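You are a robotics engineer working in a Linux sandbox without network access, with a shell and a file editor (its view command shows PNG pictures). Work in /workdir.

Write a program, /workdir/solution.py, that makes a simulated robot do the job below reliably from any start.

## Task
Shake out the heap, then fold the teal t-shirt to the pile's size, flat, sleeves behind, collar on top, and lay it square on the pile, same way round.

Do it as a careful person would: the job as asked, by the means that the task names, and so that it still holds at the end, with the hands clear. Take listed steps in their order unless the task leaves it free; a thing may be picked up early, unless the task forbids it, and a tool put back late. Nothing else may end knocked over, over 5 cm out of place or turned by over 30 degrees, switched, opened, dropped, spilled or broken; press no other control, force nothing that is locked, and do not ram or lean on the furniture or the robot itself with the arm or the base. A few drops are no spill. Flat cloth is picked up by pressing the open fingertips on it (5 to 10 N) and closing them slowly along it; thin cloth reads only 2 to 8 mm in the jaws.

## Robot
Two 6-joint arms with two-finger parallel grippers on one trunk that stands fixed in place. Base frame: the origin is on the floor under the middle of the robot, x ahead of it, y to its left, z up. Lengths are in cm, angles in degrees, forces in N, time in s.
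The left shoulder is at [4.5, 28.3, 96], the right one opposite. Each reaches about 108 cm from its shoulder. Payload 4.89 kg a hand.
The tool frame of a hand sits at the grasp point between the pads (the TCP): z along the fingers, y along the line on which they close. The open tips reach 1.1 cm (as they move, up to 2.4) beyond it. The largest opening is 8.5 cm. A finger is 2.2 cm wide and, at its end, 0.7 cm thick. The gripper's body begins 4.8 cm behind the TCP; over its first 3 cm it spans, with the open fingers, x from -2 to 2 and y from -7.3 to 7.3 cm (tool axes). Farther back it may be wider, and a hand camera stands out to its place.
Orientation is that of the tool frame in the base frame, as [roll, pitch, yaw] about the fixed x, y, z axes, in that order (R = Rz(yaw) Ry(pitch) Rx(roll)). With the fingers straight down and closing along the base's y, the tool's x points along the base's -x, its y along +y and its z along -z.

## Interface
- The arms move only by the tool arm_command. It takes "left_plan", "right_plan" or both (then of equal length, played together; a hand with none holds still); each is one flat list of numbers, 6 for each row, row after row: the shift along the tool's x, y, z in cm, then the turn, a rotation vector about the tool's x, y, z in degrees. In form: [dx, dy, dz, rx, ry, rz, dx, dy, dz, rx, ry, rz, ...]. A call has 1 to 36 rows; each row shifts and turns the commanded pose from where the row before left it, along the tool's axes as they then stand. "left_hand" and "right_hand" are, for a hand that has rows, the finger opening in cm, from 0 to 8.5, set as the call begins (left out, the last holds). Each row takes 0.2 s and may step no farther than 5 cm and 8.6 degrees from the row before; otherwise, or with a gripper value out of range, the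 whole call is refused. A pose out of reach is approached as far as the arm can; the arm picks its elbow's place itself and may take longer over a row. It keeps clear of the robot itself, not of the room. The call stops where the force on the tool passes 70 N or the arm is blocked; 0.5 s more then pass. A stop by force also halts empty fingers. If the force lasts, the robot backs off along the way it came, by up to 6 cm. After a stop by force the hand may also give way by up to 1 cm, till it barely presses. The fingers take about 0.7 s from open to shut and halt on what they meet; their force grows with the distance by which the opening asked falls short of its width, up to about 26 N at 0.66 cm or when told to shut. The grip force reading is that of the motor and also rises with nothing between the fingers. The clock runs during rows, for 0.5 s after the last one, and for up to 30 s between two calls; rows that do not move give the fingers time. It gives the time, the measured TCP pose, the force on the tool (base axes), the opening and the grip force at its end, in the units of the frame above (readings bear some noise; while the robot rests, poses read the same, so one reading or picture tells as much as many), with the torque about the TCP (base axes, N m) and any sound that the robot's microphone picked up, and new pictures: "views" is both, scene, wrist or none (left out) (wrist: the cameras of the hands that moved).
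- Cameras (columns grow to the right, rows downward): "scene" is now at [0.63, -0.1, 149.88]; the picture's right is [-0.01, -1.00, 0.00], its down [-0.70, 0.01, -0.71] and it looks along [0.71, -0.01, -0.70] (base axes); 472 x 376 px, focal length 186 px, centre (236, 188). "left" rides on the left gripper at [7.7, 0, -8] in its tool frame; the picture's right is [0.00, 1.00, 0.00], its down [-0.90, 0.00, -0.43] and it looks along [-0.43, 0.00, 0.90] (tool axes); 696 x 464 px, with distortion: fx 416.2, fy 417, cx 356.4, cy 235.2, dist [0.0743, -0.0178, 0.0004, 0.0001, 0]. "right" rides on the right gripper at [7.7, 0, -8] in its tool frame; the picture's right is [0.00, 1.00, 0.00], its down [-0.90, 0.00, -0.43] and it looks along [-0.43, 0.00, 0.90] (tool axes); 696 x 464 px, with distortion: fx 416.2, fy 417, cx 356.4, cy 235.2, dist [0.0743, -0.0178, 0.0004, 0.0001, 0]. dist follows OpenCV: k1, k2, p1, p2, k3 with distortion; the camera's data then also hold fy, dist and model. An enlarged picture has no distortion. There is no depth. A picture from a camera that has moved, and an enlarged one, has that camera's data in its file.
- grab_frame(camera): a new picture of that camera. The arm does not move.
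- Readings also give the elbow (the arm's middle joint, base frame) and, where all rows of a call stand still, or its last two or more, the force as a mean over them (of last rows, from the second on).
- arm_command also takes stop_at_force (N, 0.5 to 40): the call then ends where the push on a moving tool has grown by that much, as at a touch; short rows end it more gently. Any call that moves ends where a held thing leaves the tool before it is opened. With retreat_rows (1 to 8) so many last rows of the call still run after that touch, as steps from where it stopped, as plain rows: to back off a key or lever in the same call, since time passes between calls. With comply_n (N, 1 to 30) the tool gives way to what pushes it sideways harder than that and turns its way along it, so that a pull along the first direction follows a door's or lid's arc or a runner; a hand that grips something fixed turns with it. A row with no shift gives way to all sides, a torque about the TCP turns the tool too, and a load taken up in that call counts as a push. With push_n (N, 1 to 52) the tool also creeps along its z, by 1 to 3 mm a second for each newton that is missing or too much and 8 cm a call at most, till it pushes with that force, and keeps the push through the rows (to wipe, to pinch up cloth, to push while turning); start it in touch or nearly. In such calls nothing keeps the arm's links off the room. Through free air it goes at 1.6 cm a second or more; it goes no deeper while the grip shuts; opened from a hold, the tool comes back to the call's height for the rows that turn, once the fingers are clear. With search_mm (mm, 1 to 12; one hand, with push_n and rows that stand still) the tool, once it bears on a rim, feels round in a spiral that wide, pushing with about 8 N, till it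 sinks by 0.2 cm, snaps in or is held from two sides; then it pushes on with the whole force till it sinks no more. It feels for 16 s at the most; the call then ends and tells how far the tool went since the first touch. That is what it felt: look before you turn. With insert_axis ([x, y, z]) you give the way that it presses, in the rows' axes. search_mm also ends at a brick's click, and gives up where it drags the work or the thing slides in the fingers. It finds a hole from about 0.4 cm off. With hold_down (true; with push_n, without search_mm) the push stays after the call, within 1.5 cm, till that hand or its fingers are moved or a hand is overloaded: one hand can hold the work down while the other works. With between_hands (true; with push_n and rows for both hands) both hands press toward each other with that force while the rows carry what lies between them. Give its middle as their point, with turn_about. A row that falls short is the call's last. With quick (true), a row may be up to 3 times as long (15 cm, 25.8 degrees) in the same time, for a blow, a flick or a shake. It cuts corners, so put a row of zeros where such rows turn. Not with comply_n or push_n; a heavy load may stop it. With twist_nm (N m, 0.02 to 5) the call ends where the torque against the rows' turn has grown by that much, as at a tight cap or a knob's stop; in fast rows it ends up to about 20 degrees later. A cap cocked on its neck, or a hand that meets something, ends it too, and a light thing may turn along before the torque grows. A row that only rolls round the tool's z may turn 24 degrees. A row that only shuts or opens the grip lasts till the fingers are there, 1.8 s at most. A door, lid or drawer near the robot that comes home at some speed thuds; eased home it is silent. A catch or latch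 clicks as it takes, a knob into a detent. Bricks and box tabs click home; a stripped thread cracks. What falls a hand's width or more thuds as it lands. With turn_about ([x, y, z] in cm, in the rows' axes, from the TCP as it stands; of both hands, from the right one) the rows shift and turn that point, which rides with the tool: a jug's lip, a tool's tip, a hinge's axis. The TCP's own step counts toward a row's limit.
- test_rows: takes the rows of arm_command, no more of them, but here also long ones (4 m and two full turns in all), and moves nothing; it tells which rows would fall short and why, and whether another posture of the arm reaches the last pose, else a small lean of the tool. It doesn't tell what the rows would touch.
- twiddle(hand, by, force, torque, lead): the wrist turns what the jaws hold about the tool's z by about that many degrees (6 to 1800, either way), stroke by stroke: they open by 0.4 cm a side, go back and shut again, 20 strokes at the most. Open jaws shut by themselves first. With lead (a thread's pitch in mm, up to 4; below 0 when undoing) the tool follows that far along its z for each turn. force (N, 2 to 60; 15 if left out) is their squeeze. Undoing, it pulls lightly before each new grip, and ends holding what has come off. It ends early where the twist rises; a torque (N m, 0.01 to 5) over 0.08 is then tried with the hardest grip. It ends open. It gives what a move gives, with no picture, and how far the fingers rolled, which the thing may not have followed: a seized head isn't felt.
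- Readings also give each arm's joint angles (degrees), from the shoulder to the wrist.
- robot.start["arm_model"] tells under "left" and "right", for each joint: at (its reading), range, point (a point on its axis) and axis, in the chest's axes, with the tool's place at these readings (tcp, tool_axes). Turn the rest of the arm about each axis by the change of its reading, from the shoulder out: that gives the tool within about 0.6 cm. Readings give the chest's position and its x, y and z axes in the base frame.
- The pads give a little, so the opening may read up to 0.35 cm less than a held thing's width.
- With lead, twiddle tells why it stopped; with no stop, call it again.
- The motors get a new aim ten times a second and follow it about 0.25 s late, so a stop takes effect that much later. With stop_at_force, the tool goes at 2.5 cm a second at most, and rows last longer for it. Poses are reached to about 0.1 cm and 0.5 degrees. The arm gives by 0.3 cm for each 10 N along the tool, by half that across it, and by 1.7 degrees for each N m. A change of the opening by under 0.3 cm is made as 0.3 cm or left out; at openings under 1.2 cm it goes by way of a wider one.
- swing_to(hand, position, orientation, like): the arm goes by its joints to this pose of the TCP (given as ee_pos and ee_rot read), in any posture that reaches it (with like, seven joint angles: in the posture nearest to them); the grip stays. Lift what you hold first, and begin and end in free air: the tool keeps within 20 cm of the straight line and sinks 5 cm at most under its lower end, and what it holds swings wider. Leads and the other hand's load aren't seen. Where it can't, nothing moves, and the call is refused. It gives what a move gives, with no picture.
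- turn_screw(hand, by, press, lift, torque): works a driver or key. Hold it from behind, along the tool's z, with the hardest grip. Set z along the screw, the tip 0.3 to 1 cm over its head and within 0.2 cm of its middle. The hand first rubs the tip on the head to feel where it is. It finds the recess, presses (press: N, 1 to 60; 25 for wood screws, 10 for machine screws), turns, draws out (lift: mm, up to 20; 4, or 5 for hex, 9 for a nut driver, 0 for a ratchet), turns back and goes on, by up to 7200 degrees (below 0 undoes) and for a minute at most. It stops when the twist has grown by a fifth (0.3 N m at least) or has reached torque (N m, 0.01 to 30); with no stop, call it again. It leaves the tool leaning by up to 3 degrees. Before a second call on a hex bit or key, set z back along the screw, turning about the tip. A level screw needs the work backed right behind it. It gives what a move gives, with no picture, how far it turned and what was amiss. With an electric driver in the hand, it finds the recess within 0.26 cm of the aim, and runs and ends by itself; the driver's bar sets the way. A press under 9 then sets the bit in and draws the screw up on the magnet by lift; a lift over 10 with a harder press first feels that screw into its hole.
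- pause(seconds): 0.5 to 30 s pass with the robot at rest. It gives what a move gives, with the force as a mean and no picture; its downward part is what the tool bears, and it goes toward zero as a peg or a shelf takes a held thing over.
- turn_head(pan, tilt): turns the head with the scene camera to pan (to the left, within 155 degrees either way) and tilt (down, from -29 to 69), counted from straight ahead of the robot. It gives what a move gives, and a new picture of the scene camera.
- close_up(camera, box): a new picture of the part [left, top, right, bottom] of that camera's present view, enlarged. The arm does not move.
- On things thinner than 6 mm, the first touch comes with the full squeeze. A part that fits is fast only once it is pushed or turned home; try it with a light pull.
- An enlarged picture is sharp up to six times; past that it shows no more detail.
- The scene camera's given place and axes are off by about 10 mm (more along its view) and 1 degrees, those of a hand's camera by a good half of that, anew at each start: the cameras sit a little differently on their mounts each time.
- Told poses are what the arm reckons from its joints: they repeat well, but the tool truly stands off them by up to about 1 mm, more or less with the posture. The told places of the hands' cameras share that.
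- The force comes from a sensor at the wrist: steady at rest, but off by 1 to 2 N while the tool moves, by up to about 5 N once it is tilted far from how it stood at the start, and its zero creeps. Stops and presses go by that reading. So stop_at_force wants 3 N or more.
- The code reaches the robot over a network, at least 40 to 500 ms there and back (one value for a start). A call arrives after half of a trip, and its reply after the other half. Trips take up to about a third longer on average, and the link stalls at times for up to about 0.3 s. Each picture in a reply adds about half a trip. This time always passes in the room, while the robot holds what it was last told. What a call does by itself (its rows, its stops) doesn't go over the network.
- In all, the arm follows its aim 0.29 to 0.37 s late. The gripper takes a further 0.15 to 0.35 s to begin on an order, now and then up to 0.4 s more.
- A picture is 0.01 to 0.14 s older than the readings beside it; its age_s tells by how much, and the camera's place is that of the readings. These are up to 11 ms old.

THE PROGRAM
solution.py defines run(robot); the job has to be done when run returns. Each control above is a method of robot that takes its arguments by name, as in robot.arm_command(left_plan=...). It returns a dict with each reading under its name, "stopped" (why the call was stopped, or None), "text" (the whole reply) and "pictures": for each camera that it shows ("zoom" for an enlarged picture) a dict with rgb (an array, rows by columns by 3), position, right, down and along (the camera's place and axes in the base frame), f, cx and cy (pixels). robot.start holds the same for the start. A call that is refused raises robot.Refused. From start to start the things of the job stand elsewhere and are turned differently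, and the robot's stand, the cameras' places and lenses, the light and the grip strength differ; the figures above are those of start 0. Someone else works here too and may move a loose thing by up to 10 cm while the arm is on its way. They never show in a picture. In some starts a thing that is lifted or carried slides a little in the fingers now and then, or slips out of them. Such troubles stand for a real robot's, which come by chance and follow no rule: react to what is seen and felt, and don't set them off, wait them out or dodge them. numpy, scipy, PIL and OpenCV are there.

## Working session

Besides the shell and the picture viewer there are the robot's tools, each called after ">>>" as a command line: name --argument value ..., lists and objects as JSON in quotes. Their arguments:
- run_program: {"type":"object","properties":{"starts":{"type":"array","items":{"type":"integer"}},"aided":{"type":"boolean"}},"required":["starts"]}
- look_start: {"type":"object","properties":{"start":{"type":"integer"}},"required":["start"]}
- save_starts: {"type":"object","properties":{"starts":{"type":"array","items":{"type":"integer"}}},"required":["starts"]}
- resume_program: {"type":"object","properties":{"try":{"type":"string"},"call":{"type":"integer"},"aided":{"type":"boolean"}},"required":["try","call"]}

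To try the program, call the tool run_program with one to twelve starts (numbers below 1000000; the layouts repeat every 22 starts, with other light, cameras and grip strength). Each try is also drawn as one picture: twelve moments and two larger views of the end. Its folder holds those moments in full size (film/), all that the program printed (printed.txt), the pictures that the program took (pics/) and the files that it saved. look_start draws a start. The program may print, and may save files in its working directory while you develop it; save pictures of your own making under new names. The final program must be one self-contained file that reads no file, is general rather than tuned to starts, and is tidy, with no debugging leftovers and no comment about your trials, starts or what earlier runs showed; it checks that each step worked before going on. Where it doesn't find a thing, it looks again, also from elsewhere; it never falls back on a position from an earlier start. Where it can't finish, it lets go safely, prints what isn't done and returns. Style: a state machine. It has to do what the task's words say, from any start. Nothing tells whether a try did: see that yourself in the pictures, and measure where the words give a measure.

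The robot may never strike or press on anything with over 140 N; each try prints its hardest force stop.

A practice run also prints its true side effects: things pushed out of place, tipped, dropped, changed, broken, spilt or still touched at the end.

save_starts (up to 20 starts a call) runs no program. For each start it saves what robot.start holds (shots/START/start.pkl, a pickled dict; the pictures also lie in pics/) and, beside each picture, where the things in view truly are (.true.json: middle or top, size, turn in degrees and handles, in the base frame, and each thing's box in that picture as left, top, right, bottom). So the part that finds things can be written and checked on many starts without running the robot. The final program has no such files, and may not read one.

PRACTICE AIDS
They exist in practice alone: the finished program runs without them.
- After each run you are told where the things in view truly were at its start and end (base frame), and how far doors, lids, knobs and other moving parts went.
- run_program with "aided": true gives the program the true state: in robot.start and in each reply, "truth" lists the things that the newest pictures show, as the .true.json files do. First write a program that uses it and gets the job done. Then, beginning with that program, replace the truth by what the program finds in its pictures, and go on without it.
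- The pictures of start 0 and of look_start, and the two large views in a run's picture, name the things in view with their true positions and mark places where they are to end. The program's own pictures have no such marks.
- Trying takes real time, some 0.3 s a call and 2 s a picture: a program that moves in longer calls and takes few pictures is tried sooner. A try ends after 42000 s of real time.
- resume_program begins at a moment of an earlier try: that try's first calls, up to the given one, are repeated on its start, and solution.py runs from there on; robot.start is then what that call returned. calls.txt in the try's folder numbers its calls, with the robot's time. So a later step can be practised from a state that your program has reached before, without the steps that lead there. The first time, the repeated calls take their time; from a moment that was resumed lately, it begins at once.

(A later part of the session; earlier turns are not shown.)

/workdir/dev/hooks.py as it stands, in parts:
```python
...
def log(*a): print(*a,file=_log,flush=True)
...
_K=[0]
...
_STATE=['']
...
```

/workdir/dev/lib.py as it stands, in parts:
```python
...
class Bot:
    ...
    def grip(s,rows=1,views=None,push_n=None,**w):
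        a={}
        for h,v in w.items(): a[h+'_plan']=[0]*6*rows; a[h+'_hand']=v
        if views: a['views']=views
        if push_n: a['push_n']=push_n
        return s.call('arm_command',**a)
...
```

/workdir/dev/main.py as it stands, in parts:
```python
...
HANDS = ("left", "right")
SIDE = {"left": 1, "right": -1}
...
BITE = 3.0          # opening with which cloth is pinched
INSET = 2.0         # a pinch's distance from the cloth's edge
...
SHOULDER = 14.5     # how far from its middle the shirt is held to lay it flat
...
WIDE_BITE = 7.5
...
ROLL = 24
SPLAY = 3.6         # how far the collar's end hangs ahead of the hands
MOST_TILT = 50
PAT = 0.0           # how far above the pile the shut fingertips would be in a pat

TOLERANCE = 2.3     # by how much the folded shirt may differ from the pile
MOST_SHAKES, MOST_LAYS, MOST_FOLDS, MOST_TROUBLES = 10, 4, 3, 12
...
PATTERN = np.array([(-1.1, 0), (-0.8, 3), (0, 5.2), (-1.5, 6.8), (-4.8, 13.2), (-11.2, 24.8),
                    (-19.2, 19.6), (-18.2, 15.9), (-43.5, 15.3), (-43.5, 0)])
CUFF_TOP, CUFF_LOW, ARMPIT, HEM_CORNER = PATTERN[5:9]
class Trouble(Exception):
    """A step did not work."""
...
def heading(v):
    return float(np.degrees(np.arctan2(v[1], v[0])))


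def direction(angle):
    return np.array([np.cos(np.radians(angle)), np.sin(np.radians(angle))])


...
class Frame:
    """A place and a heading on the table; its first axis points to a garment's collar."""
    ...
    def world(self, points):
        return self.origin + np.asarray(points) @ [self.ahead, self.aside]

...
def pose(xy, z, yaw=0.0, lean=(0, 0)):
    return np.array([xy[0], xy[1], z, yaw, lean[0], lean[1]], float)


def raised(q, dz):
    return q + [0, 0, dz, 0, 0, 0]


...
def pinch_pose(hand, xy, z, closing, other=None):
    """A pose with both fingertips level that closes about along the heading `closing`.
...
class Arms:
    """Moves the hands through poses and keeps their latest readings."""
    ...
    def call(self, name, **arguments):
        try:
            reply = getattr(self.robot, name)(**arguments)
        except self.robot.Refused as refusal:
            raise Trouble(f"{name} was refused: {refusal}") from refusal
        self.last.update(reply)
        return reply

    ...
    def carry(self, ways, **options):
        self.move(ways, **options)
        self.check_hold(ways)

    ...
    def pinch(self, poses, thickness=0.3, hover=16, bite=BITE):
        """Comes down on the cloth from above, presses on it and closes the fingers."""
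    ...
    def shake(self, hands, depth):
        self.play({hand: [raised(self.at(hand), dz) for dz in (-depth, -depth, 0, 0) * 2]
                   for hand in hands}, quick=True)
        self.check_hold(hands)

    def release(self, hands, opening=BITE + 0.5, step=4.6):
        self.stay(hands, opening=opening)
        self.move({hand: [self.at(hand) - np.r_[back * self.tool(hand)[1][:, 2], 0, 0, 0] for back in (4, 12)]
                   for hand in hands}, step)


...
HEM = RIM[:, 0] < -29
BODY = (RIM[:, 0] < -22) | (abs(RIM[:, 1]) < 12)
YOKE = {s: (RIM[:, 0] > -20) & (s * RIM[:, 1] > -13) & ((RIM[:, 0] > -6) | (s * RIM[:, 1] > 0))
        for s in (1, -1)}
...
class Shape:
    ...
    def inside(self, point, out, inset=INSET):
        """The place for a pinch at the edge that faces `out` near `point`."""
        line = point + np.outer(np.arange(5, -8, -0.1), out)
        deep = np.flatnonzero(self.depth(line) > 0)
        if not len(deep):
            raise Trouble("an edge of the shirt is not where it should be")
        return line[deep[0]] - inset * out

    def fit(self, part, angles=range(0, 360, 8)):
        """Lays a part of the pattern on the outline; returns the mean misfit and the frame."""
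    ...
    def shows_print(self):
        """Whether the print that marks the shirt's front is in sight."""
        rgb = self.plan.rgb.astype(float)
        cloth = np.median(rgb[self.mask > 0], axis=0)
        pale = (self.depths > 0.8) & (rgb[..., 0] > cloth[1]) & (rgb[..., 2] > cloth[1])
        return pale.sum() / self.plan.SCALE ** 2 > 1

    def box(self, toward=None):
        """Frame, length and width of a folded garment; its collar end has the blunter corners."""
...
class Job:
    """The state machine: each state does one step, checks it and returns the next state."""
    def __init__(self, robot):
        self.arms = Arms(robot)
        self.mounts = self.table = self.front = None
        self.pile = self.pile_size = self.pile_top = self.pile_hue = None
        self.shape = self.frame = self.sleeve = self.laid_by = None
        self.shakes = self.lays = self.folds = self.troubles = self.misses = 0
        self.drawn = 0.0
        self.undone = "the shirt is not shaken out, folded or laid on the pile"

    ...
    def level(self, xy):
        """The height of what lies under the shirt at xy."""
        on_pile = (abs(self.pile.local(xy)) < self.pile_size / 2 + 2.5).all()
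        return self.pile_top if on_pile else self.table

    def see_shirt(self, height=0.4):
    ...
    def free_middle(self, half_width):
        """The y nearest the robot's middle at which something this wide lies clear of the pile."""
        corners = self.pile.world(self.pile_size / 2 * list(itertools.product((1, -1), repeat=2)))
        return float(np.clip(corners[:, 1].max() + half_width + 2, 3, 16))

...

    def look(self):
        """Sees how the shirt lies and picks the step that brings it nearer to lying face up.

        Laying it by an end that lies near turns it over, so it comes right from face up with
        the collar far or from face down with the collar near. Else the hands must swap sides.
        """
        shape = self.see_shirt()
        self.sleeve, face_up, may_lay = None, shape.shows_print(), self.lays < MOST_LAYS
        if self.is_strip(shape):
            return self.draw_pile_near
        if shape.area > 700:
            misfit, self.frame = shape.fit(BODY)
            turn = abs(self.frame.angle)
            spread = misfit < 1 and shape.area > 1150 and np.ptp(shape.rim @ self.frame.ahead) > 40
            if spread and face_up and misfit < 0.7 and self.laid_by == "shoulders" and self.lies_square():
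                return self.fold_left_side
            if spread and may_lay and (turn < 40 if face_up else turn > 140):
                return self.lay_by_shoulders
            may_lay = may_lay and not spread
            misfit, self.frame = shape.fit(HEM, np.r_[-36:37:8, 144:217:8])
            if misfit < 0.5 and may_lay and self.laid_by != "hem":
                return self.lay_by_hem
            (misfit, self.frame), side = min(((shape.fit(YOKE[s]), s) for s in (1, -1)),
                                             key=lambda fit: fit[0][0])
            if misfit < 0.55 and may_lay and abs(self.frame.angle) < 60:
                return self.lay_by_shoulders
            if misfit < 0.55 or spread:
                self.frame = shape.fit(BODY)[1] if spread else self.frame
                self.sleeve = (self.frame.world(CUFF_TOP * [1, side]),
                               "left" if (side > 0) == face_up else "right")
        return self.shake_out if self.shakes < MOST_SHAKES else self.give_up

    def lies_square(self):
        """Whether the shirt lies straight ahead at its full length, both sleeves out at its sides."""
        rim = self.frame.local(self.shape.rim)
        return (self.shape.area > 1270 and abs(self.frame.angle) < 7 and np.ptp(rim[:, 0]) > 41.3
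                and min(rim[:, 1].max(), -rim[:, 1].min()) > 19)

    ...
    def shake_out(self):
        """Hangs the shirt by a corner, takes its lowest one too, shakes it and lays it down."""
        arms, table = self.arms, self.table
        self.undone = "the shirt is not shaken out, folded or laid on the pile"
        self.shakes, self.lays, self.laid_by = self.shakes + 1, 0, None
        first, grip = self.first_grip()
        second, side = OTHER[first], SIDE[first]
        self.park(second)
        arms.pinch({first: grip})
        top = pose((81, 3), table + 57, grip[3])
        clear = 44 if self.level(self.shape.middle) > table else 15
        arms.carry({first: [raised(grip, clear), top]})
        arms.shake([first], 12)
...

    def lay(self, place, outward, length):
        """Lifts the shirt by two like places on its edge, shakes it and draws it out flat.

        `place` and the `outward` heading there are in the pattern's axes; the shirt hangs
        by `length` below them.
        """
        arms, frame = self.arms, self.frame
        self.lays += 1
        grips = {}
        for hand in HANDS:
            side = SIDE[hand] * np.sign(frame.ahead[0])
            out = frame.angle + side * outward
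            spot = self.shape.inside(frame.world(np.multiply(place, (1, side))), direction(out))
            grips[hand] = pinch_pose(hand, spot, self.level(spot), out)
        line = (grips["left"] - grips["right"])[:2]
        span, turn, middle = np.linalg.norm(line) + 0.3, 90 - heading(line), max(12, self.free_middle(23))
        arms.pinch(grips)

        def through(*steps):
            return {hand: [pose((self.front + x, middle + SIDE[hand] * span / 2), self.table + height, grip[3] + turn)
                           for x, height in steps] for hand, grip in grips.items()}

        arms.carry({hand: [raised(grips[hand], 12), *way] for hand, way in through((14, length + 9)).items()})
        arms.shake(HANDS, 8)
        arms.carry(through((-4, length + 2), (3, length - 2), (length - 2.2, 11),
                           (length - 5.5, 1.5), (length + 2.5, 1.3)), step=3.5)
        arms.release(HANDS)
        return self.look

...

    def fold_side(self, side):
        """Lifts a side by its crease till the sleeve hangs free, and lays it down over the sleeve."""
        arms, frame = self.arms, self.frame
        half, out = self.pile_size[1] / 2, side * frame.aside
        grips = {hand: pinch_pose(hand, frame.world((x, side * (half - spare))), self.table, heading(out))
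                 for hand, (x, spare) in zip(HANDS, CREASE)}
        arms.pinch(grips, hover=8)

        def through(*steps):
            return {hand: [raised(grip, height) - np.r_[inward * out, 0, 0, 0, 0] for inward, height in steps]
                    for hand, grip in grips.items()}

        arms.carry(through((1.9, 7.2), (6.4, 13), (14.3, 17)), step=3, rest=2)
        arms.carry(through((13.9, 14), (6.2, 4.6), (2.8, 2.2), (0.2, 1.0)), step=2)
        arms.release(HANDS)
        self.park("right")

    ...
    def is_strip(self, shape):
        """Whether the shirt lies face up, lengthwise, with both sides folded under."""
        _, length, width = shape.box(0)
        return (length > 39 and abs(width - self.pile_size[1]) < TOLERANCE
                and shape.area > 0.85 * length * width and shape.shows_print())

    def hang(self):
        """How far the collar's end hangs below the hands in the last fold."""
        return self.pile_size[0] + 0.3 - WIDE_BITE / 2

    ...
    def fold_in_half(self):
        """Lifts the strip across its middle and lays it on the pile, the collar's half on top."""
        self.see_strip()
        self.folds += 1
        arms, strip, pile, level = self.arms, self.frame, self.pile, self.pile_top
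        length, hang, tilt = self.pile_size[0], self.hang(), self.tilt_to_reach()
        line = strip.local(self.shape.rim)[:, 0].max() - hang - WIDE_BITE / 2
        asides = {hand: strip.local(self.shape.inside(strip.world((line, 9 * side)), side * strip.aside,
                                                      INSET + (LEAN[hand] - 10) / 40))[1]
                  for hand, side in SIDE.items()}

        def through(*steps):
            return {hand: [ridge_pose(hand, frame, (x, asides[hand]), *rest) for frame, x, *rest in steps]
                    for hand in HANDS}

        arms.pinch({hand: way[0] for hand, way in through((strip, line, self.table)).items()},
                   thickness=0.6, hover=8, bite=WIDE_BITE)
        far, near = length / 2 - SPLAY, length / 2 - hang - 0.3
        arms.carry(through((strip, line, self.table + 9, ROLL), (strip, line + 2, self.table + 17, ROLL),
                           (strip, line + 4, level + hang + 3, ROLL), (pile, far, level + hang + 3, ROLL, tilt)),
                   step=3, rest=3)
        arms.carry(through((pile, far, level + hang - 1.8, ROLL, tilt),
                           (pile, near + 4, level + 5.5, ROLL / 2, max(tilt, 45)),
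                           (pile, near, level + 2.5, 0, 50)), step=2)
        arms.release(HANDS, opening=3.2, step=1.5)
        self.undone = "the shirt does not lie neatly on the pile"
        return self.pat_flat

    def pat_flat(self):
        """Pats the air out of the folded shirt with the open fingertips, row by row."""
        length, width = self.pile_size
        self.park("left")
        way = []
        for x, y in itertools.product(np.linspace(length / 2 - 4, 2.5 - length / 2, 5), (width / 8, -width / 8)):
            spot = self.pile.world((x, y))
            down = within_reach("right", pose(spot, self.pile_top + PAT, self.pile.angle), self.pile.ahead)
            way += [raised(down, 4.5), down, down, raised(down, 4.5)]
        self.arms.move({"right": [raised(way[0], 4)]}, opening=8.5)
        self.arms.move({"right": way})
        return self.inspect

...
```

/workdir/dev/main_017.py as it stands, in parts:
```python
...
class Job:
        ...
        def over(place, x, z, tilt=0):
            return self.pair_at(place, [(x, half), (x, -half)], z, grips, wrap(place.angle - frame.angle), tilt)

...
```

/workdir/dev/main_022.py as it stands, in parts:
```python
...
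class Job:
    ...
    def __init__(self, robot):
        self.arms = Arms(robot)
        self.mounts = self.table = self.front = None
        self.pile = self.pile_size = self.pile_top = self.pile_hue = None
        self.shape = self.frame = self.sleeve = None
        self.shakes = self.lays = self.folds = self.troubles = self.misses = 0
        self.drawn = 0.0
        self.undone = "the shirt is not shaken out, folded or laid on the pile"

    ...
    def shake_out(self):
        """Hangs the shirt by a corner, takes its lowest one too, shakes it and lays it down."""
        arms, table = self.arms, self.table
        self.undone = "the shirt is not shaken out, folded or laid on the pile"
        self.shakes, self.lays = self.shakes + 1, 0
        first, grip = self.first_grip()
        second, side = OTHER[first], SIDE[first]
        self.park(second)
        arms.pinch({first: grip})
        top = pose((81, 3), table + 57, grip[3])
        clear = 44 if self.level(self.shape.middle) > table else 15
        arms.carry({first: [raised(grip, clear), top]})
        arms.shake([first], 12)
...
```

```bash
cd /workdir; cat dev/hooks.py; echo ------; cat dev/key.py; echo ------; cat dev/mk.sh; echo ------; cat dev/x23.py; echo -----; cat dev/sum.sh; ls runs | tail -30
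```

```text
# ================= development hooks
import time, json, traceback
_log=open('log.txt','a')
def log(*a): print(*a,file=_log,flush=True)
np.set_printoptions(precision=1,suppress=True,linewidth=200)
def _truth(last,word='teal'):
    for t in last.get('truth',[]) or []:
        if word in t['name']: return t
_call=Arms.call
_N=[0]
def _logged(self,name,**k):
    t=time.time(); o=_call(self,name,**k); _N[0]+=1
    if name=='arm_command':
        y=dict(self.yaw)
        log(f"[{_N[0]}] t={o.get('t')} real={time.time()-t:.0f}",*[f"{h[0]}:{self.at(h)} w{o.get(h+'_width')} f{o.get(h+'_ft_force')}" for h in HANDS if h+'_plan' in k],o.get('stopped') or '')
        self.yaw=y
        if 'short' in o['text']: log('   TEXT',[l[:300] for l in o['text'].split('\n') if 'short' in l])
    else:
        t=_truth(o) or {}
        log(f"[{_N[0]}] {name} {k}",{a:t.get(a) for a in ('own_corners','neck','lies_open','top_z')} if t else '')
    return o
Arms.call=_logged
_K=[0]
def snap(job,tag,part=None):
    S=job.shape; im=S.plan.rgb.copy(); _K[0]+=1
    if part is not None and job.frame is not None:
        for q in S.plan.cell(job.frame.world(RIM[part])): im[int(np.clip(q[0],0,419)),int(np.clip(q[1],0,559))]=255
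    cv2.imwrite(f'plan_{_K[0]:02d}_{tag}.png',im[...,::-1])
_see=Job.see_shirt
def _see2(self,*a):
    S=_see(self,*a); snap(self,_STATE[0]); log('SEE area',round(S.area),'print',S.shows_print()); return S
Job.see_shirt=_see2
_fit=Shape.fit
def _fit2(self,part,*a):
    m,f=_fit(self,part,*a); log('FIT',part.sum(),round(m,2),f.origin,round(f.angle,1)); return m,f
Shape.fit=_fit2
_STATE=['']
def _wrap(name):
    f=getattr(Job,name)
    def g(self):
        _STATE[0]=name; log('=====',name)
        try: return f(self)
        except Trouble as e: log('TROUBLE',e); raise
        except Exception: log(traceback.format_exc()); raise
        finally:
            if self.pile and name in('survey','draw_pile_near'): log('PILE',round(self.table,2),round(self.front,1),self.pile.origin,round(self.pile.angle,1),np.array(self.pile_size),round(self.pile_top,2),'drawn',round(self.drawn,1),'tilt',self.tilt_to_reach(),_truth(self.arms.last,'folded'))
            if self.shape and self.frame and name.startswith(('fold','insp')):
                if name.startswith('insp'): snap(self,'inspect'); log('TRUTH',self.arms.last.get('truth')); log('OFF',self.pile.local(self.frame.origin),round(wrap(self.frame.angle-self.pile.angle),1))
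                L=self.frame.local(self.shape.rim); log('BOX',self.frame.origin,round(self.frame.angle,1),L.min(0),L.max(0))
    g.__name__=name; setattr(Job,name,g)
for _n in 'survey look shake_out lay_by_hem lay_by_shoulders fold_left_side fold_right_side draw_pile_near fold_in_half pat_flat inspect put_pile_back recover give_up'.split(): _wrap(_n)
def _after(name,what):
    f=getattr(Arms,name)
    def g(self,*a,**k):
        if what=='before': _pics(self,a[0],True)
        f(self,*a,**k)
        if what=='after': _pics(self,a[0],False)
    setattr(Arms,name,g)
PICS=True
def _pics(self,hands,wrist):
    if not PICS or not _STATE[0].startswith(('fold_in',)): return
    o=self.call('close_up',camera='scene',box=[220,110,350,220]); _K[0]+=1
    cv2.imwrite(f'view_{_K[0]:02d}_{_STATE[0]}.jpg',o['pictures']['zoom']['rgb'][...,::-1])
_after('carry','after')

_run=run
LIMIT=330
def run(robot):
    job=Job(robot); state=job.survey
    while state:
        if job.arms.last['t']>LIMIT-100 and state.__name__ in('shake_out',): log('CUT'); return
        try: state=state()
        except Trouble as trouble: print(f"{state.__name__}: {trouble}"); state=job.recover
------
KEYS={0: [63.66, 22.33, 105.69], 1: [57.68, 24.68, 99.18], 2: [62.23, 30.8, 105.65], 3: [54.23, 26.68, 98.43], 4: [53.2, 17.65, 104.32], 5: [65.78, 31.34, 101.13], 6: [60.64, 26.03, 97.63], 7: [55.36, 25.25, 106.44], 8: [53.38, 26.0, 106.21], 9: [54.41, 26.44, 101.57], 10: [66.27, 26.12, 96.76], 11: [59.17, 19.92, 97.16], 12: [68.57, 24.43, 101.38], 13: [55.23, 28.31, 96.82], 14: [62.23, 25.45, 102.33], 15: [64.93, 24.44, 101.96], 16: [57.97, 21.69, 104.97], 17: [69.46, 36.32, 103.41], 18: [69.26, 30.24, 101.23], 19: [57.84, 23.4, 106.48], 20: [59.11, 30.58, 104.19], 21: [65.16, 34.12, 104.51]}
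def which(robot):
    p=np.array(robot.start['left_ee_pos']); return min(KEYS,key=lambda k:np.linalg.norm(p-KEYS[k]))
------
#!/bin/bash
cd /workdir; cat dev/main.py dev/hooks.py dev/key.py "$@" > solution.py; python3 -m py_compile solution.py; date
------

PICS=False
_JOB=[None]; _V={}
_find=find_shirt
def find_shirt(view,z):
    S=_find(view,z); J=_JOB[0]
    if S and _V['force'] and _STATE[0]=='shake_out' and J.shakes==1:
        D=np.array(_truth(J.arms.last)['own_corners'][3][:2]); C=[c for c in S.corners() if np.linalg.norm(c[0]-D)<4]
        log('FORCE',len(C))
        if C: S.corners=lambda: C
    return S
def _side(J,tag):
    a=J.arms; J.park('right'); p=J.pile
    a.move({'left':[pose(p.world((0,27)),95,p.angle-90,-30*p.aside),pose(p.world((0,24)),84,p.angle-90,-50*p.aside)]},rest=1,opening=8.5)
    v=J.picture('left'); cv2.imwrite(f'side_{tag}.jpg',v['rgb'][::-1,::-1,::-1]); log('SIDE',tag,_truth(a.last))
    a.move({'left':[pose(p.world((0,27)),98,p.angle-90,-30*p.aside)]}); J.park('left')
_pf=Job.pat_flat
def pat_flat(self):
    self.arms.call('grab_frame',camera='scene'); log('SIDE before',_truth(self.arms.last))
    return _pf(self)
Job.pat_flat=pat_flat
_frs=Job.fold_right_side
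def fold_right_side(self):
    n=_frs(self)
    if _V['crease']:
        self.park('right'); way=[]
        for x,y in itertools.product(np.arange(17.5,-3,-4),(3.2,-3.2)):
            down=within_reach('left',pose(self.frame.world((x,y)),self.table-0.6,self.frame.angle),self.frame.ahead)
            way+=[raised(down,4.5),down,down,raised(down,4.5)]
        self.arms.move({'left':[raised(way[0],8)]},quick=True,opening=8.5); self.arms.move({'left':way+[raised(way[-1],8)]})
    return n
Job.fold_right_side=fold_right_side
def run(robot):
    global PAT
    job=Job(robot); _JOB[0]=job; state=job.survey
    k=int(round(sum(robot.start['left_ee_pos'])*100+sum(robot.start['right_ee_pos'])*700))
    _V.update(force=k%5<2,crease=(k//5)%2,pat=(-0.3,0.5)[(k//10)%2]); PAT=_V['pat']; log('VARIANT',_V)
    import os; log('CWD',os.getcwd())
    while state:
        if job.arms.last['t']>250 and state.__name__ in('shake_out','lay_by_hem'): log('CUT'); return
        try: state=state()
        except Trouble as trouble: print(f"{state.__name__}: {trouble}"); state=job.recover
    if job.undone is None:
        try: _side(job,'after')
        except Trouble as e: log('SIDE TROUBLE',e)
-----
#!/bin/bash
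for r in "$@"; do echo "--- $r"; grep -h "VARIANT\|CUT\|TROUBLE\|BOX\|=====\|SEE\|OFF\|Error" $r/log.txt | cut -c1-130 | tr '\n' '|' | sed 's/===== //g; s/SEE area //g; s/ print True/p/g; s/ print False//g; s/  */ /g; s/survey|//'; echo; done
021_start40
021_start41
021_start42
021_start43
021_start44
021_start45
022_start46
022_start47
022_start48
022_start49
022_start50
022_start51
022_start52
022_start53
022_start54
022_start55
022_start56
022_start57
023_start58
023_start59
023_start60
023_start61
023_start62
023_start63
023_start64
023_start65
023_start66
023_start67
023_start68
023_start69
```

```bash
cd /workdir; dev/sum.sh runs/023_start*; grep -h "FIT\|=====" runs/023_start59/log.txt runs/023_start58/log.txt | head -60; sed -n 30,60p runs/023_start58/calls.txt | cut -c1-150
```

```text
--- runs/023_start58
VARIANT {'force': True, 'crease': 1, 'pat': 0.5}|look|302|shake_out|look|966|lay_by_hem|look|1384|lay_by_shoulders|look|1116|lay_by_hem|look|1313|shake_out|look|1048|lay_by_hem|look|1403|lay_by_shoulders|look|1213p|CUT|
--- runs/023_start59
VARIANT {'force': False, 'crease': 1, 'pat': 0.5}|look|306p|shake_out|look|1000p|lay_by_shoulders|look|1353p|fold_left_side|1030p|BOX [103.7 12.7] -1.6 [-43.5 -20.8] [-0.3 8.9]|fold_right_side|711p|BOX [81.4 13. ] -1.0 [-21.7 -8.8] [21.7 8.8]|draw_pile_near|fold_in_half|730p|BOX [81.6 12.8] -1.0 [-21.7 -9.1] [21.7 9.1]|pat_flat|inspect|OFF [0.3 0. ] 4.0|BOX [ 76.9 -43.2] 18.1 [-11.7 -9.4] [11.7 9.4]|put_pile_back|inspect|OFF [0.3 0. ] 5.0|BOX [ 83.4 -41.6] 19.1 [-11.7 -9.4] [11.7 9.4]|
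--- runs/023_start60
VARIANT {'force': True, 'crease': 1, 'pat': 0.5}|look|304p|shake_out|look|957p|lay_by_shoulders|look|1391p|fold_left_side|1059p|BOX [104.1 12.7] -2.1 [-44.3 -22.4] [-0.1 9.1]|fold_right_side|768p|BOX [81.6 13.3] -2.5 [-21.9 -9.8] [21.9 9.8]|draw_pile_near|fold_in_half|777p|BOX [81.8 13.2] -2.5 [-21.9 -9.9] [21.9 9.9]|pat_flat|inspect|OFF [0.4 0.1] 0.5|BOX [ 77.7 -37.5] -11.4 [-11.6 -9.6] [11.6 9.6]|put_pile_back|inspect|OFF [0.5 0.1] 1.0|BOX [ 81.7 -38.3] -10.9 [-11.6 -9.5] [11.6 9.5]|
--- runs/023_start61
VARIANT {'force': True, 'crease': 0, 'pat': -0.3}|look|294|shake_out|look|976|lay_by_hem|look|1358|lay_by_shoulders|look|1166p|lay_by_hem|look|1310|shake_out|look|990|lay_by_hem|look|1346|lay_by_shoulders|look|1083|CUT|
--- runs/023_start62
VARIANT {'force': False, 'crease': 0, 'pat': 0.5}|look|306|shake_out|look|1039p|lay_by_shoulders|look|1386p|fold_left_side|1035p|BOX [103.8 12.9] -1.3 [-44. -21.5] [-0.1 8.7]|fold_right_side|747p|BOX [81.6 12.8] -2.0 [-21.8 -9.6] [21.8 9.6]|draw_pile_near|fold_in_half|747p|BOX [81.7 12.9] -2.0 [-21.8 -9.6] [21.8 9.6]|pat_flat|inspect|OFF [ 0.2 -0.1] 0.5|BOX [ 81.4 -28.9] -19.0 [-11.3 -9.1] [11.3 9.1]|put_pile_back|inspect|OFF [0.2 0. ] 1.5|BOX [ 86.2 -30.5] -18.0 [-11.4 -9.1] [11.4 9.1]|
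--- runs/023_start63
VARIANT {'force': True, 'crease': 0, 'pat': 0.5}|look|306|shake_out|look|1058p|lay_by_shoulders|look|1423p|fold_left_side|1058p|BOX [103.3 13. ] -0.8 [-43.9 -23. ] [-0. 9.]|fold_right_side|735p|BOX [81.2 12.6] -1.5 [-21.8 -9.4] [21.8 9.4]|draw_pile_near|fold_in_half|736p|BOX [81.2 12.6] -1.5 [-21.8 -9.5] [21.8 9.5]|pat_flat|inspect|OFF [0.4 0.1] -0.5|BOX [ 85.1 -24.5] 3.4 [-11.7 -9.1] [11.7 9.1]|
--- runs/023_start64
VARIANT {'force': True, 'crease': 1, 'pat': 0.5}|look|303|shake_out|look|1037p|lay_by_shoulders|look|1386p|fold_left_side|1046p|BOX [103.5 12.9] -1.2 [-43.5 -23.4] [-0.2 8.3]|fold_right_side|720p|BOX [81.2 12.6] -1.5 [-21.6 -9.1] [21.6 9.1]|draw_pile_near|fold_in_half|733p|BOX [81.4 12.6] -1.0 [-21.5 -9.2] [21.5 9.2]|pat_flat|inspect|OFF [ 0.3 -0. ] -0.5|BOX [ 90.6 -26.8] 24.5 [-11.5 -10.1] [11.5 10.1]|
--- runs/023_start65
VARIANT {'force': False, 'crease': 1, 'pat': 0.5}|look|302|shake_out|look|1021p|lay_by_shoulders|look|1376p|fold_left_side|1064p|BOX [103.7 13.3] -0.8 [-43.8 -22.9] [-0.2 9.2]|fold_right_side|720p|BOX [81.5 12.8] -2.5 [-21.7 -9.6] [21.7 9.6]|draw_pile_near|fold_in_half|734p|BOX [81.7 12.8] -2.5 [-21.8 -9.6] [21.8 9.6]|pat_flat|inspect|OFF [0.2 0.4] 5.0|BOX [ 86.6 -24.7] -5.7 [-11.5 -9.7] [11.5 9.7]|put_pile_back|inspect|OFF [0. 0.5] 5.0|BOX [ 89. -25.1] -5.7 [-11.5 -9.8] [11.5 9.8]|
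--- runs/023_start66
VARIANT {'force': False, 'crease': 0, 'pat': -0.3}|look|306p|shake_out|look|1023p|lay_by_shoulders|look|1365p|lay_by_shoulders|look|1339p|fold_left_side|1062p|BOX [105. 13.1] -2.8 [-43.7 -22.7] [-0.1 9.5]|fold_right_side|743p|BOX [82.7 13.7] -2.5 [-21.5 -9.7] [21.5 9.7]|draw_pile_near|fold_in_half|742p|BOX [82.8 13.8] -2.5 [-21.5 -9.7] [21.5 9.7]|pat_flat|inspect|OFF [ 0.2 -0. ] -1.5|BOX [ 87.9 -32.7] 23.8 [-12. -10.1] [12. 10.1]|
--- runs/023_start67
VARIANT {'force': True, 'crease': 1, 'pat': -0.3}|look|306|shake_out|look|1045p|lay_by_shoulders|look|1394p|fold_left_side|1044p|BOX [102.9 12.4] -1.2 [-43.8 -22.6] [-0.2 8.7]|fold_right_side|727p|BOX [80.6 12.2] -1.5 [-21.6 -9.5] [21.6 9.5]|draw_pile_near|fold_in_half|739p|BOX [80.7 12.2] -1.5 [-21.6 -9.5] [21.6 9.5]|pat_flat|inspect|OFF [ 0.4 -0.1] 0.5|BOX [ 84. -27.2] -14.5 [-11.6 -9.8] [11.6 9.8]|put_pile_back|inspect|OFF [0.2 0.1] 2.5|BOX [ 90.3 -28.6] -12.5 [-11.6 -9.8] [11.6 9.8]|
--- runs/023_start68
VARIANT {'force': False, 'crease': 0, 'pat': 0.5}|look|305p|shake_out|look|1027p|lay_by_shoulders|look|1378p|fold_left_side|1042p|BOX [104.4 12.6] -1.6 [-43.7 -21.7] [-0.6 9. ]|fold_right_side|733p|BOX [82.2 13.1] -2.5 [-21.7 -9.1] [21.7 9.1]|draw_pile_near|fold_in_half|733p|BOX [82.2 13.1] -2.5 [-21.7 -9.1] [21.7 9.1]|pat_flat|inspect|OFF [ 0. -0.1] 1.0|BOX [ 80.3 -31.4] 19.5 [-11.5 -9.7] [11.5 9.7]|
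--- runs/023_start69
VARIANT {'force': True, 'crease': 0, 'pat': 0.5}|look|307p|shake_out|look|1017p|lay_by_shoulders|look|1367p|fold_left_side|1045p|BOX [104.6 12.7] -1.2 [-44. -21.9] [-0.8 9.3]|fold_right_side|752p|BOX [82. 12.7] -1.5 [-21.6 -9.7] [21.6 9.7]|draw_pile_near|fold_in_half|751p|BOX [82. 12.7] -1.5 [-21.6 -9.7] [21.6 9.7]|pat_flat|inspect|OFF [0.4 0.4] 3.0|BOX [ 77.7 -39.7] 5.1 [-11.7 -10.3] [11.7 10.3]|
===== survey
===== look
===== shake_out
===== look
FIT 125 1.3 [ 67.  -23.3] -102.9
FIT 74 0.98 [104.6  -0.5] 5.2
FIT 72 0.42 [ 84.4 -10.2] -38.5
FIT 73 0.57 [86.7 -7.4] -29.1
===== lay_by_shoulders
===== look
FIT 125 0.4 [103.2  11.5] -1.8
===== fold_left_side
FIT 71 0.44 [103.7  12.7] -1.6
===== fold_right_side
===== draw_pile_near
===== fold_in_half
===== pat_flat
===== inspect
===== put_pile_back
===== inspect
===== survey
===== look
===== shake_out
===== look
FIT 125 1.1 [47.4  3.1] -176.3
FIT 74 0.38 [47.4  3. ] -176.3
===== lay_by_hem
===== look
FIT 125 0.44 [61.5 11.2] -178.9
===== lay_by_shoulders
===== look
FIT 125 1.02 [111.1  14. ] 5.4
FIT 74 0.33 [111.2  14. ] 5.4
===== lay_by_hem
===== look
FIT 125 1.08 [60.4 12.2] 179.0
FIT 74 0.43 [60.3 12.8] 179.2
FIT 72 0.32 [63.8 11.4] 179.6
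FIT 73 0.4 [63.9 10.1] -179.6
===== shake_out
===== look
FIT 125 0.9 [72.2 33.3] 94.7
FIT 74 0.37 [46.6  4.3] -175.6
===== lay_by_hem
===== look
FIT 125 0.42 [62.  10.1] -178.3
===== lay_by_shoulders
===== look
FIT 125 1.06 [106.9  13.1] 4.0
FIT 74 0.34 [107.  13.] 3.9
30 55.2 s arm_command
31 56.8 s arm_command
32 58.0 s arm_command
33 59.2 s arm_command
34 61.6 s arm_command
35 65.7 s arm_command
36 66.8 s arm_command
37 70.0 s arm_command
38 75.0 s arm_command
39 76.6 s arm_command
40 78.0 s arm_command
41 80.2 s arm_command
42 80.5 s grab_frame
43 83.5 s arm_command
44 85.0 s arm_command
45 86.2 s arm_command
46 92.0 s arm_command
47 95.2 s arm_command
48 97.9 s arm_command
49 104.6 s arm_command
50 106.0 s arm_command
51 108.3 s arm_command
52 111.5 s arm_command
53 111.7 s grab_frame
54 115.8 s arm_command
55 117.5 s arm_command
56 118.7 s arm_command
57 119.9 s arm_command
58 125.7 s arm_command
59 128.6 s arm_command
60 131.1 s arm_command
```

```bash
cd /workdir; python3 - <<'EOF'
import re
p='dev/main.py'; s=open(p).read()
def rep(a,b):
    global s
    assert s.count(a)==1,(s.count(a),a)
    s=s.replace(a,b)
rep("PAT = 0.0           # how far above the pile the shut fingertips would be in a pat\n",
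    "PAT = 0.3           # how far under the pile's top the shut fingertips would be in a pat\n")
rep("self.pile_top + PAT,","self.pile_top - PAT,")
rep("self.shape = self.frame = self.sleeve = self.laid_by = None","self.shape = self.frame = self.sleeve = None")
rep("self.shakes, self.lays, self.laid_by = self.shakes + 1, 0, None","self.shakes, self.lays = self.shakes + 1, 0")
a=s.index("    def look(self):"); b=s.index("    def lies_square(self):")
s=s[:a]+'''    def look(self):
        """Sees how the shirt lies and picks the step that brings it nearer to lying face up.

        Laying it by its shoulders keeps the upper side up; laying it by a hem that lies far
        turns it over. Where neither helps, it is hung up again by the hand that rights it.
        """
        shape = self.see_shirt()
        self.sleeve, face_up, may_lay = None, shape.shows_print(), self.lays < MOST_LAYS
        if self.is_strip(shape):
            return self.draw_pile_near
        if shape.area > 700:
            misfit, self.frame = shape.fit(BODY)
            turn = abs(self.frame.angle)
            spread = misfit < 1 and shape.area > 1150 and np.ptp(shape.rim @ self.frame.ahead) > 40
            if spread and face_up and misfit < 0.7 and self.lays and self.lies_square():
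                return self.fold_left_side
            if spread and face_up and may_lay and turn < 40:
                return self.lay_by_shoulders
            may_lay = may_lay and (not spread or turn > 140 and not face_up)
            misfit, self.frame = shape.fit(HEM, np.r_[-36:37:8, 144:217:8])
            if misfit < 0.5 and may_lay and not self.lays:
                return self.lay_by_hem
            (misfit, self.frame), side = min(((shape.fit(YOKE[s]), s) for s in (1, -1)),
                                             key=lambda fit: fit[0][0])
            if misfit < 0.55 and may_lay and abs(self.frame.angle) < 60:
                return self.lay_by_shoulders
            if misfit < 0.55 or spread:
                self.frame = shape.fit(BODY)[1] if spread else self.frame
                self.sleeve = (self.frame.world(CUFF_TOP * [1, side]),
                               "left" if (side > 0) == face_up else "right")
        return self.shake_out if self.shakes < MOST_SHAKES else self.give_up

'''+s[b:]
a=s.index("    def lay(self, place, outward, length):"); b=s.index("    def fold_side(self, side):")
s=s[:a]+'''    def lay(self, place, outward, length, *legs):
        """Lifts the shirt by two like places on its edge, shakes it and draws it out flat.

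        `place` and the `outward` heading there are in the pattern's axes, and the shirt hangs
        by `length` below them. Each leg lists steps as (beyond the table's edge, height).
        """
        arms, frame = self.arms, self.frame
        self.lays += 1
        grips = {}
        for hand in HANDS:
            side = SIDE[hand] * np.sign(frame.ahead[0])
            out = frame.angle + side * outward
            spot = self.shape.inside(frame.world(np.multiply(place, (1, side))), direction(out))
            grips[hand] = pinch_pose(hand, spot, self.level(spot), out)
        line = (grips["left"] - grips["right"])[:2]
        span, turn, middle = np.linalg.norm(line) + 0.3, 90 - heading(line), max(12, self.free_middle(23))
        arms.pinch(grips)

        def through(*steps):
            return {hand: [pose((self.front + x, middle + SIDE[hand] * span / 2), self.table + height, grip[3] + turn)
                           for x, height in steps] for hand, grip in grips.items()}

        arms.carry({hand: [raised(grips[hand], 12), *way] for hand, way in through((14, length + 9)).items()})
        arms.shake(HANDS, 8)
        for leg in legs:
            arms.carry(through(*leg), step=3.5, rest=3 * (leg is not legs[-1]))
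        arms.release(HANDS)

    def lay_by_hem(self):
        """Draws the shirt toward the robot by its hem, which leaves the shoulders at the far end."""
        length = -HEM_CORNER[0] - INSET - BITE / 2
        self.lay(HEM_CORNER - (0, INSET), 180, length,
                 [(length + 1, length + 5)], [(length - 3, length - 1), (4, 9), (-5, 2)])
        frame, length, _ = self.see_shirt().box(0)
        if length < 33:
            raise Trouble("the shirt is not drawn out to its length")
        self.frame = Frame(frame.world((length / 2, 0)), frame.angle)
        return self.lay_by_shoulders

    def lay_by_shoulders(self):
        """Draws the shirt away from the robot by its shoulders, which leaves it flat and straight."""
        drop = np.interp(SHOULDER, PATTERN[:6, 1], PATTERN[:6, 0])
        length = drop - HEM_CORNER[0] - INSET - BITE / 2
        self.lay((drop, SHOULDER), 25, length,
                 [(-4, length + 2), (3, length - 2), (length - 2.2, 11), (length - 5.5, 1.5), (length + 2.5, 1.3)])
        return self.look

'''+s[b:]
open(p,'w').write(s)
EOF
cat > dev/x24.py <<'EOF'

PICS=False
_carry=Arms.carry
def _carry2(self,*a,**k):
    _carry(self,*a,**k)
    if _STATE[0] in('lay_by_hem',):
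        o=self.call('grab_frame',camera='scene'); _K[0]+=1
        cv2.imwrite(f'view_{_K[0]:02d}_{_STATE[0]}.jpg',o['pictures']['scene']['rgb'][...,::-1])
Arms.carry=_carry2
def run(robot):
    job=Job(robot); state=job.survey
    t0=robot.start['t']
    while state:
        if job.arms.last['t']-t0>200 and state.__name__ in('shake_out','lay_by_hem'): log('CUT'); return
        if state.__name__=='draw_pile_near': log('CUT'); return
        try: state=state()
        except Trouble as trouble: print(f"{state.__name__}: {trouble}"); state=job.recover
EOF
dev/mk.sh dev/x24.py; grep -n "look\|release\|\[3[6-9]\]\|\[4[0-3]\]" runs/023_start61/log.txt | cut -c1-170 | head -20; grep -n "\[3[6-9]\]\|\[4[0-3]\]" runs/023_start58/log.txt | cut -c1-170
```

```text
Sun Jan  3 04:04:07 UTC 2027
22:===== look
44:[36] t=69.9 real=24 l:[ 78.   23.1 115.1 -91.8   0.2   0.3] w0.4 f[0.1, -0.3, 0.0] r:[ 78.  -17.  115.2  63.4  -0.    0.1] w0.32 f[-0.5, 0.3, -0.2] 
45:[37] t=70.9 real=20 l:[ 78.   24.4 115.1 -91.8  -0.2  -0.2] w0.4 f[0.2, -0.7, -0.2] r:[ 78.  -18.4 115.1  63.4  -0.    0.1] w0.32 f[0.6, 0.4, -0.4] 
46:[38] t=72.0 real=21 l:[ 78.   25.6 115.1 -91.9   0.2  -0.2] w0.4 f[-0.4, -2.1, 0.1] r:[ 78.  -19.5 115.1  63.4  -0.   -0.3] w0.32 f[0.3, 2.1, -0.5] 
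47:[39] t=74.4 real=52 l:[ 78.   25.6 115.1 -91.8   0.3  -0.2] w0.4 f[0.0, -1.8, -0.4] r:[ 78.  -19.6 115.   63.4   0.1  -0.3] w0.32 f[-0.3, 1.3, -0.5] 
48:[40] t=79.5 real=108 l:[ 62.   25.3  74.7 -91.9   0.    0.2] w0.4 f[0.6, -1.1, 0.7] r:[ 62.2 -19.1  74.6  63.3   0.2   0.2] w0.32 f[0.2, 1.1, 0.0] 
49:[41] t=81.5 real=38 l:[ 62.   25.3  74.7 -91.9  -0.1   0.2] w3.48 f[0.3, 0.4, 0.5] r:[ 62.1 -19.2  74.7  63.3   0.1   0.3] w3.52 f[0.2, 0.2, 0.1] 
50:[42] t=83.0 real=19 l:[ 62.   25.3  86.7 -91.9   0.    0.2] w3.48 f[-0.2, -0.3, 0.2] r:[ 62.1 -19.2  86.6  63.3   0.2   0.2] w3.52 f[0.3, -0.5, -0.2] 
51:===== look
52:[43] t=85.2 real=4 l:[  71.7   10.6  128.  -172.2   24.7    3.5] w8.53 f[0.0, 0.3, -0.1] r:[ 75.9 -28.9 128.  157.   22.9 -10.1] w8.48 f[-0.6, -0.6, -0.1] 
67:===== look
83:===== look
99:===== look
132:===== look
148:===== look
164:===== look
44:[36] t=66.8 real=20 l:[ 78.1  24.5 115.1 -89.3   0.2   0. ] w0.48 f[0.2, -2.1, -0.5] r:[ 78.  -18.6 114.9  74.5   0.1   0.1] w0.32 f[0.5, 0.9, -0.5] 
45:[37] t=70.0 real=69 l:[ 78.   24.6 115.1 -89.3   0.2   0. ] w0.48 f[0.4, -0.9, 0.1] r:[ 77.9 -18.6 115.   74.5   0.1   0.1] w0.32 f[0.6, 0.8, -0.6] 
46:[38] t=75.0 real=112 l:[ 62.2  24.2  74.6 -89.4  -0.2  -0. ] w0.45 f[1.1, -0.2, 0.6] r:[ 62.3 -18.2  74.6  74.4  -0.2  -0.2] w0.32 f[0.6, 0.3, 0.2] 
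47:[39] t=76.6 real=31 l:[ 62.2  24.2  74.6 -89.4  -0.2  -0. ] w3.55 f[1.1, -0.1, 0.6] r:[ 62.3 -18.2  74.6  74.4  -0.2  -0.2] w3.52 f[0.5, 0.2, 0.2] 
48:[40] t=78.0 real=13 l:[ 62.2  24.2  86.6 -89.4  -0.1  -0. ] w3.55 f[1.2, 0.2, -0.4] r:[ 62.3 -18.1  86.5  74.4  -0.2  -0.2] w3.52 f[0.4, 0.4, -0.8] 
50:[41] t=80.2 real=1 l:[  71.5   10.6  127.9 -172.4   24.6    3.4] w8.48 f[-0.7, -2.6, -1.3] r:[ 75.6 -29.  128.1 156.7  23.2  -9.8] w8.51 f[0.4, -0.2, 1.2] 
51:[42] grab_frame {'camera': 'left'} {'own_corners': [[89.2, 21.3, 74.2], [91.1, -9.8, 73.6], [63.2, -19.5, 73.6], [62.8, 25.9, 73.5]], 'neck': [74.5, 3.1, 73.6], 'lies_
56:[43] t=83.5 real=2 l:[ 87.6  19.1  89.1 -86.1  -0.    0.1] w3.04 f[-0.2, -0.5, 0.7] r:[89.1 -7.6 88.8 93.8  1.8  0.3] w3.01 f[0.3, 0.1, -0.1] 
```

```bash
cd /workdir; sed -i 's/if misfit < 0.5 and may_lay and not self.lays:/if misfit < 0.5 and may_lay:/' dev/main.py; dev/mk.sh dev/x24.py
```

```text
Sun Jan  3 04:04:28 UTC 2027
```

>>> resume_program --try "023_start58" --call 40 --aided true

```text
start 58: the program ran to its end; ended at 227 s after 69 calls; force stops 0; side effects: none; picture: runs/024_start58/film.png
truly, at the start (base frame, cm): small teal t-shirt middle [73.5, 2.5, 76.2], its own corners (two of the hem, then the upper outer ends) [[67.4, 2.1, 73.1], [70.9, 1.5, 73.2], [76.9, -6.7, 73.1], [68.4, 10.0, 73.1]], the middle of its top edge [83.2, 0.7, 73.2], 21% lying open; folded small t-shirt middle [90.1, -35.6, 76.1], turned -99.0 degrees; folded small t-shirt middle [90.0, -35.8, 74.0], turned -101.0 degrees
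truly, at the end (base frame, cm): small teal t-shirt middle [84.2, 13.3, 73.8], its own corners (two of the hem, then the upper outer ends) [[61.3, 17.5, 73.2], [61.7, 8.9, 73.1], [93.6, 14.2, 73.9], [94.4, 10.3, 73.1]], the middle of its top edge [103.2, 13.3, 73.2], 53% lying open
```

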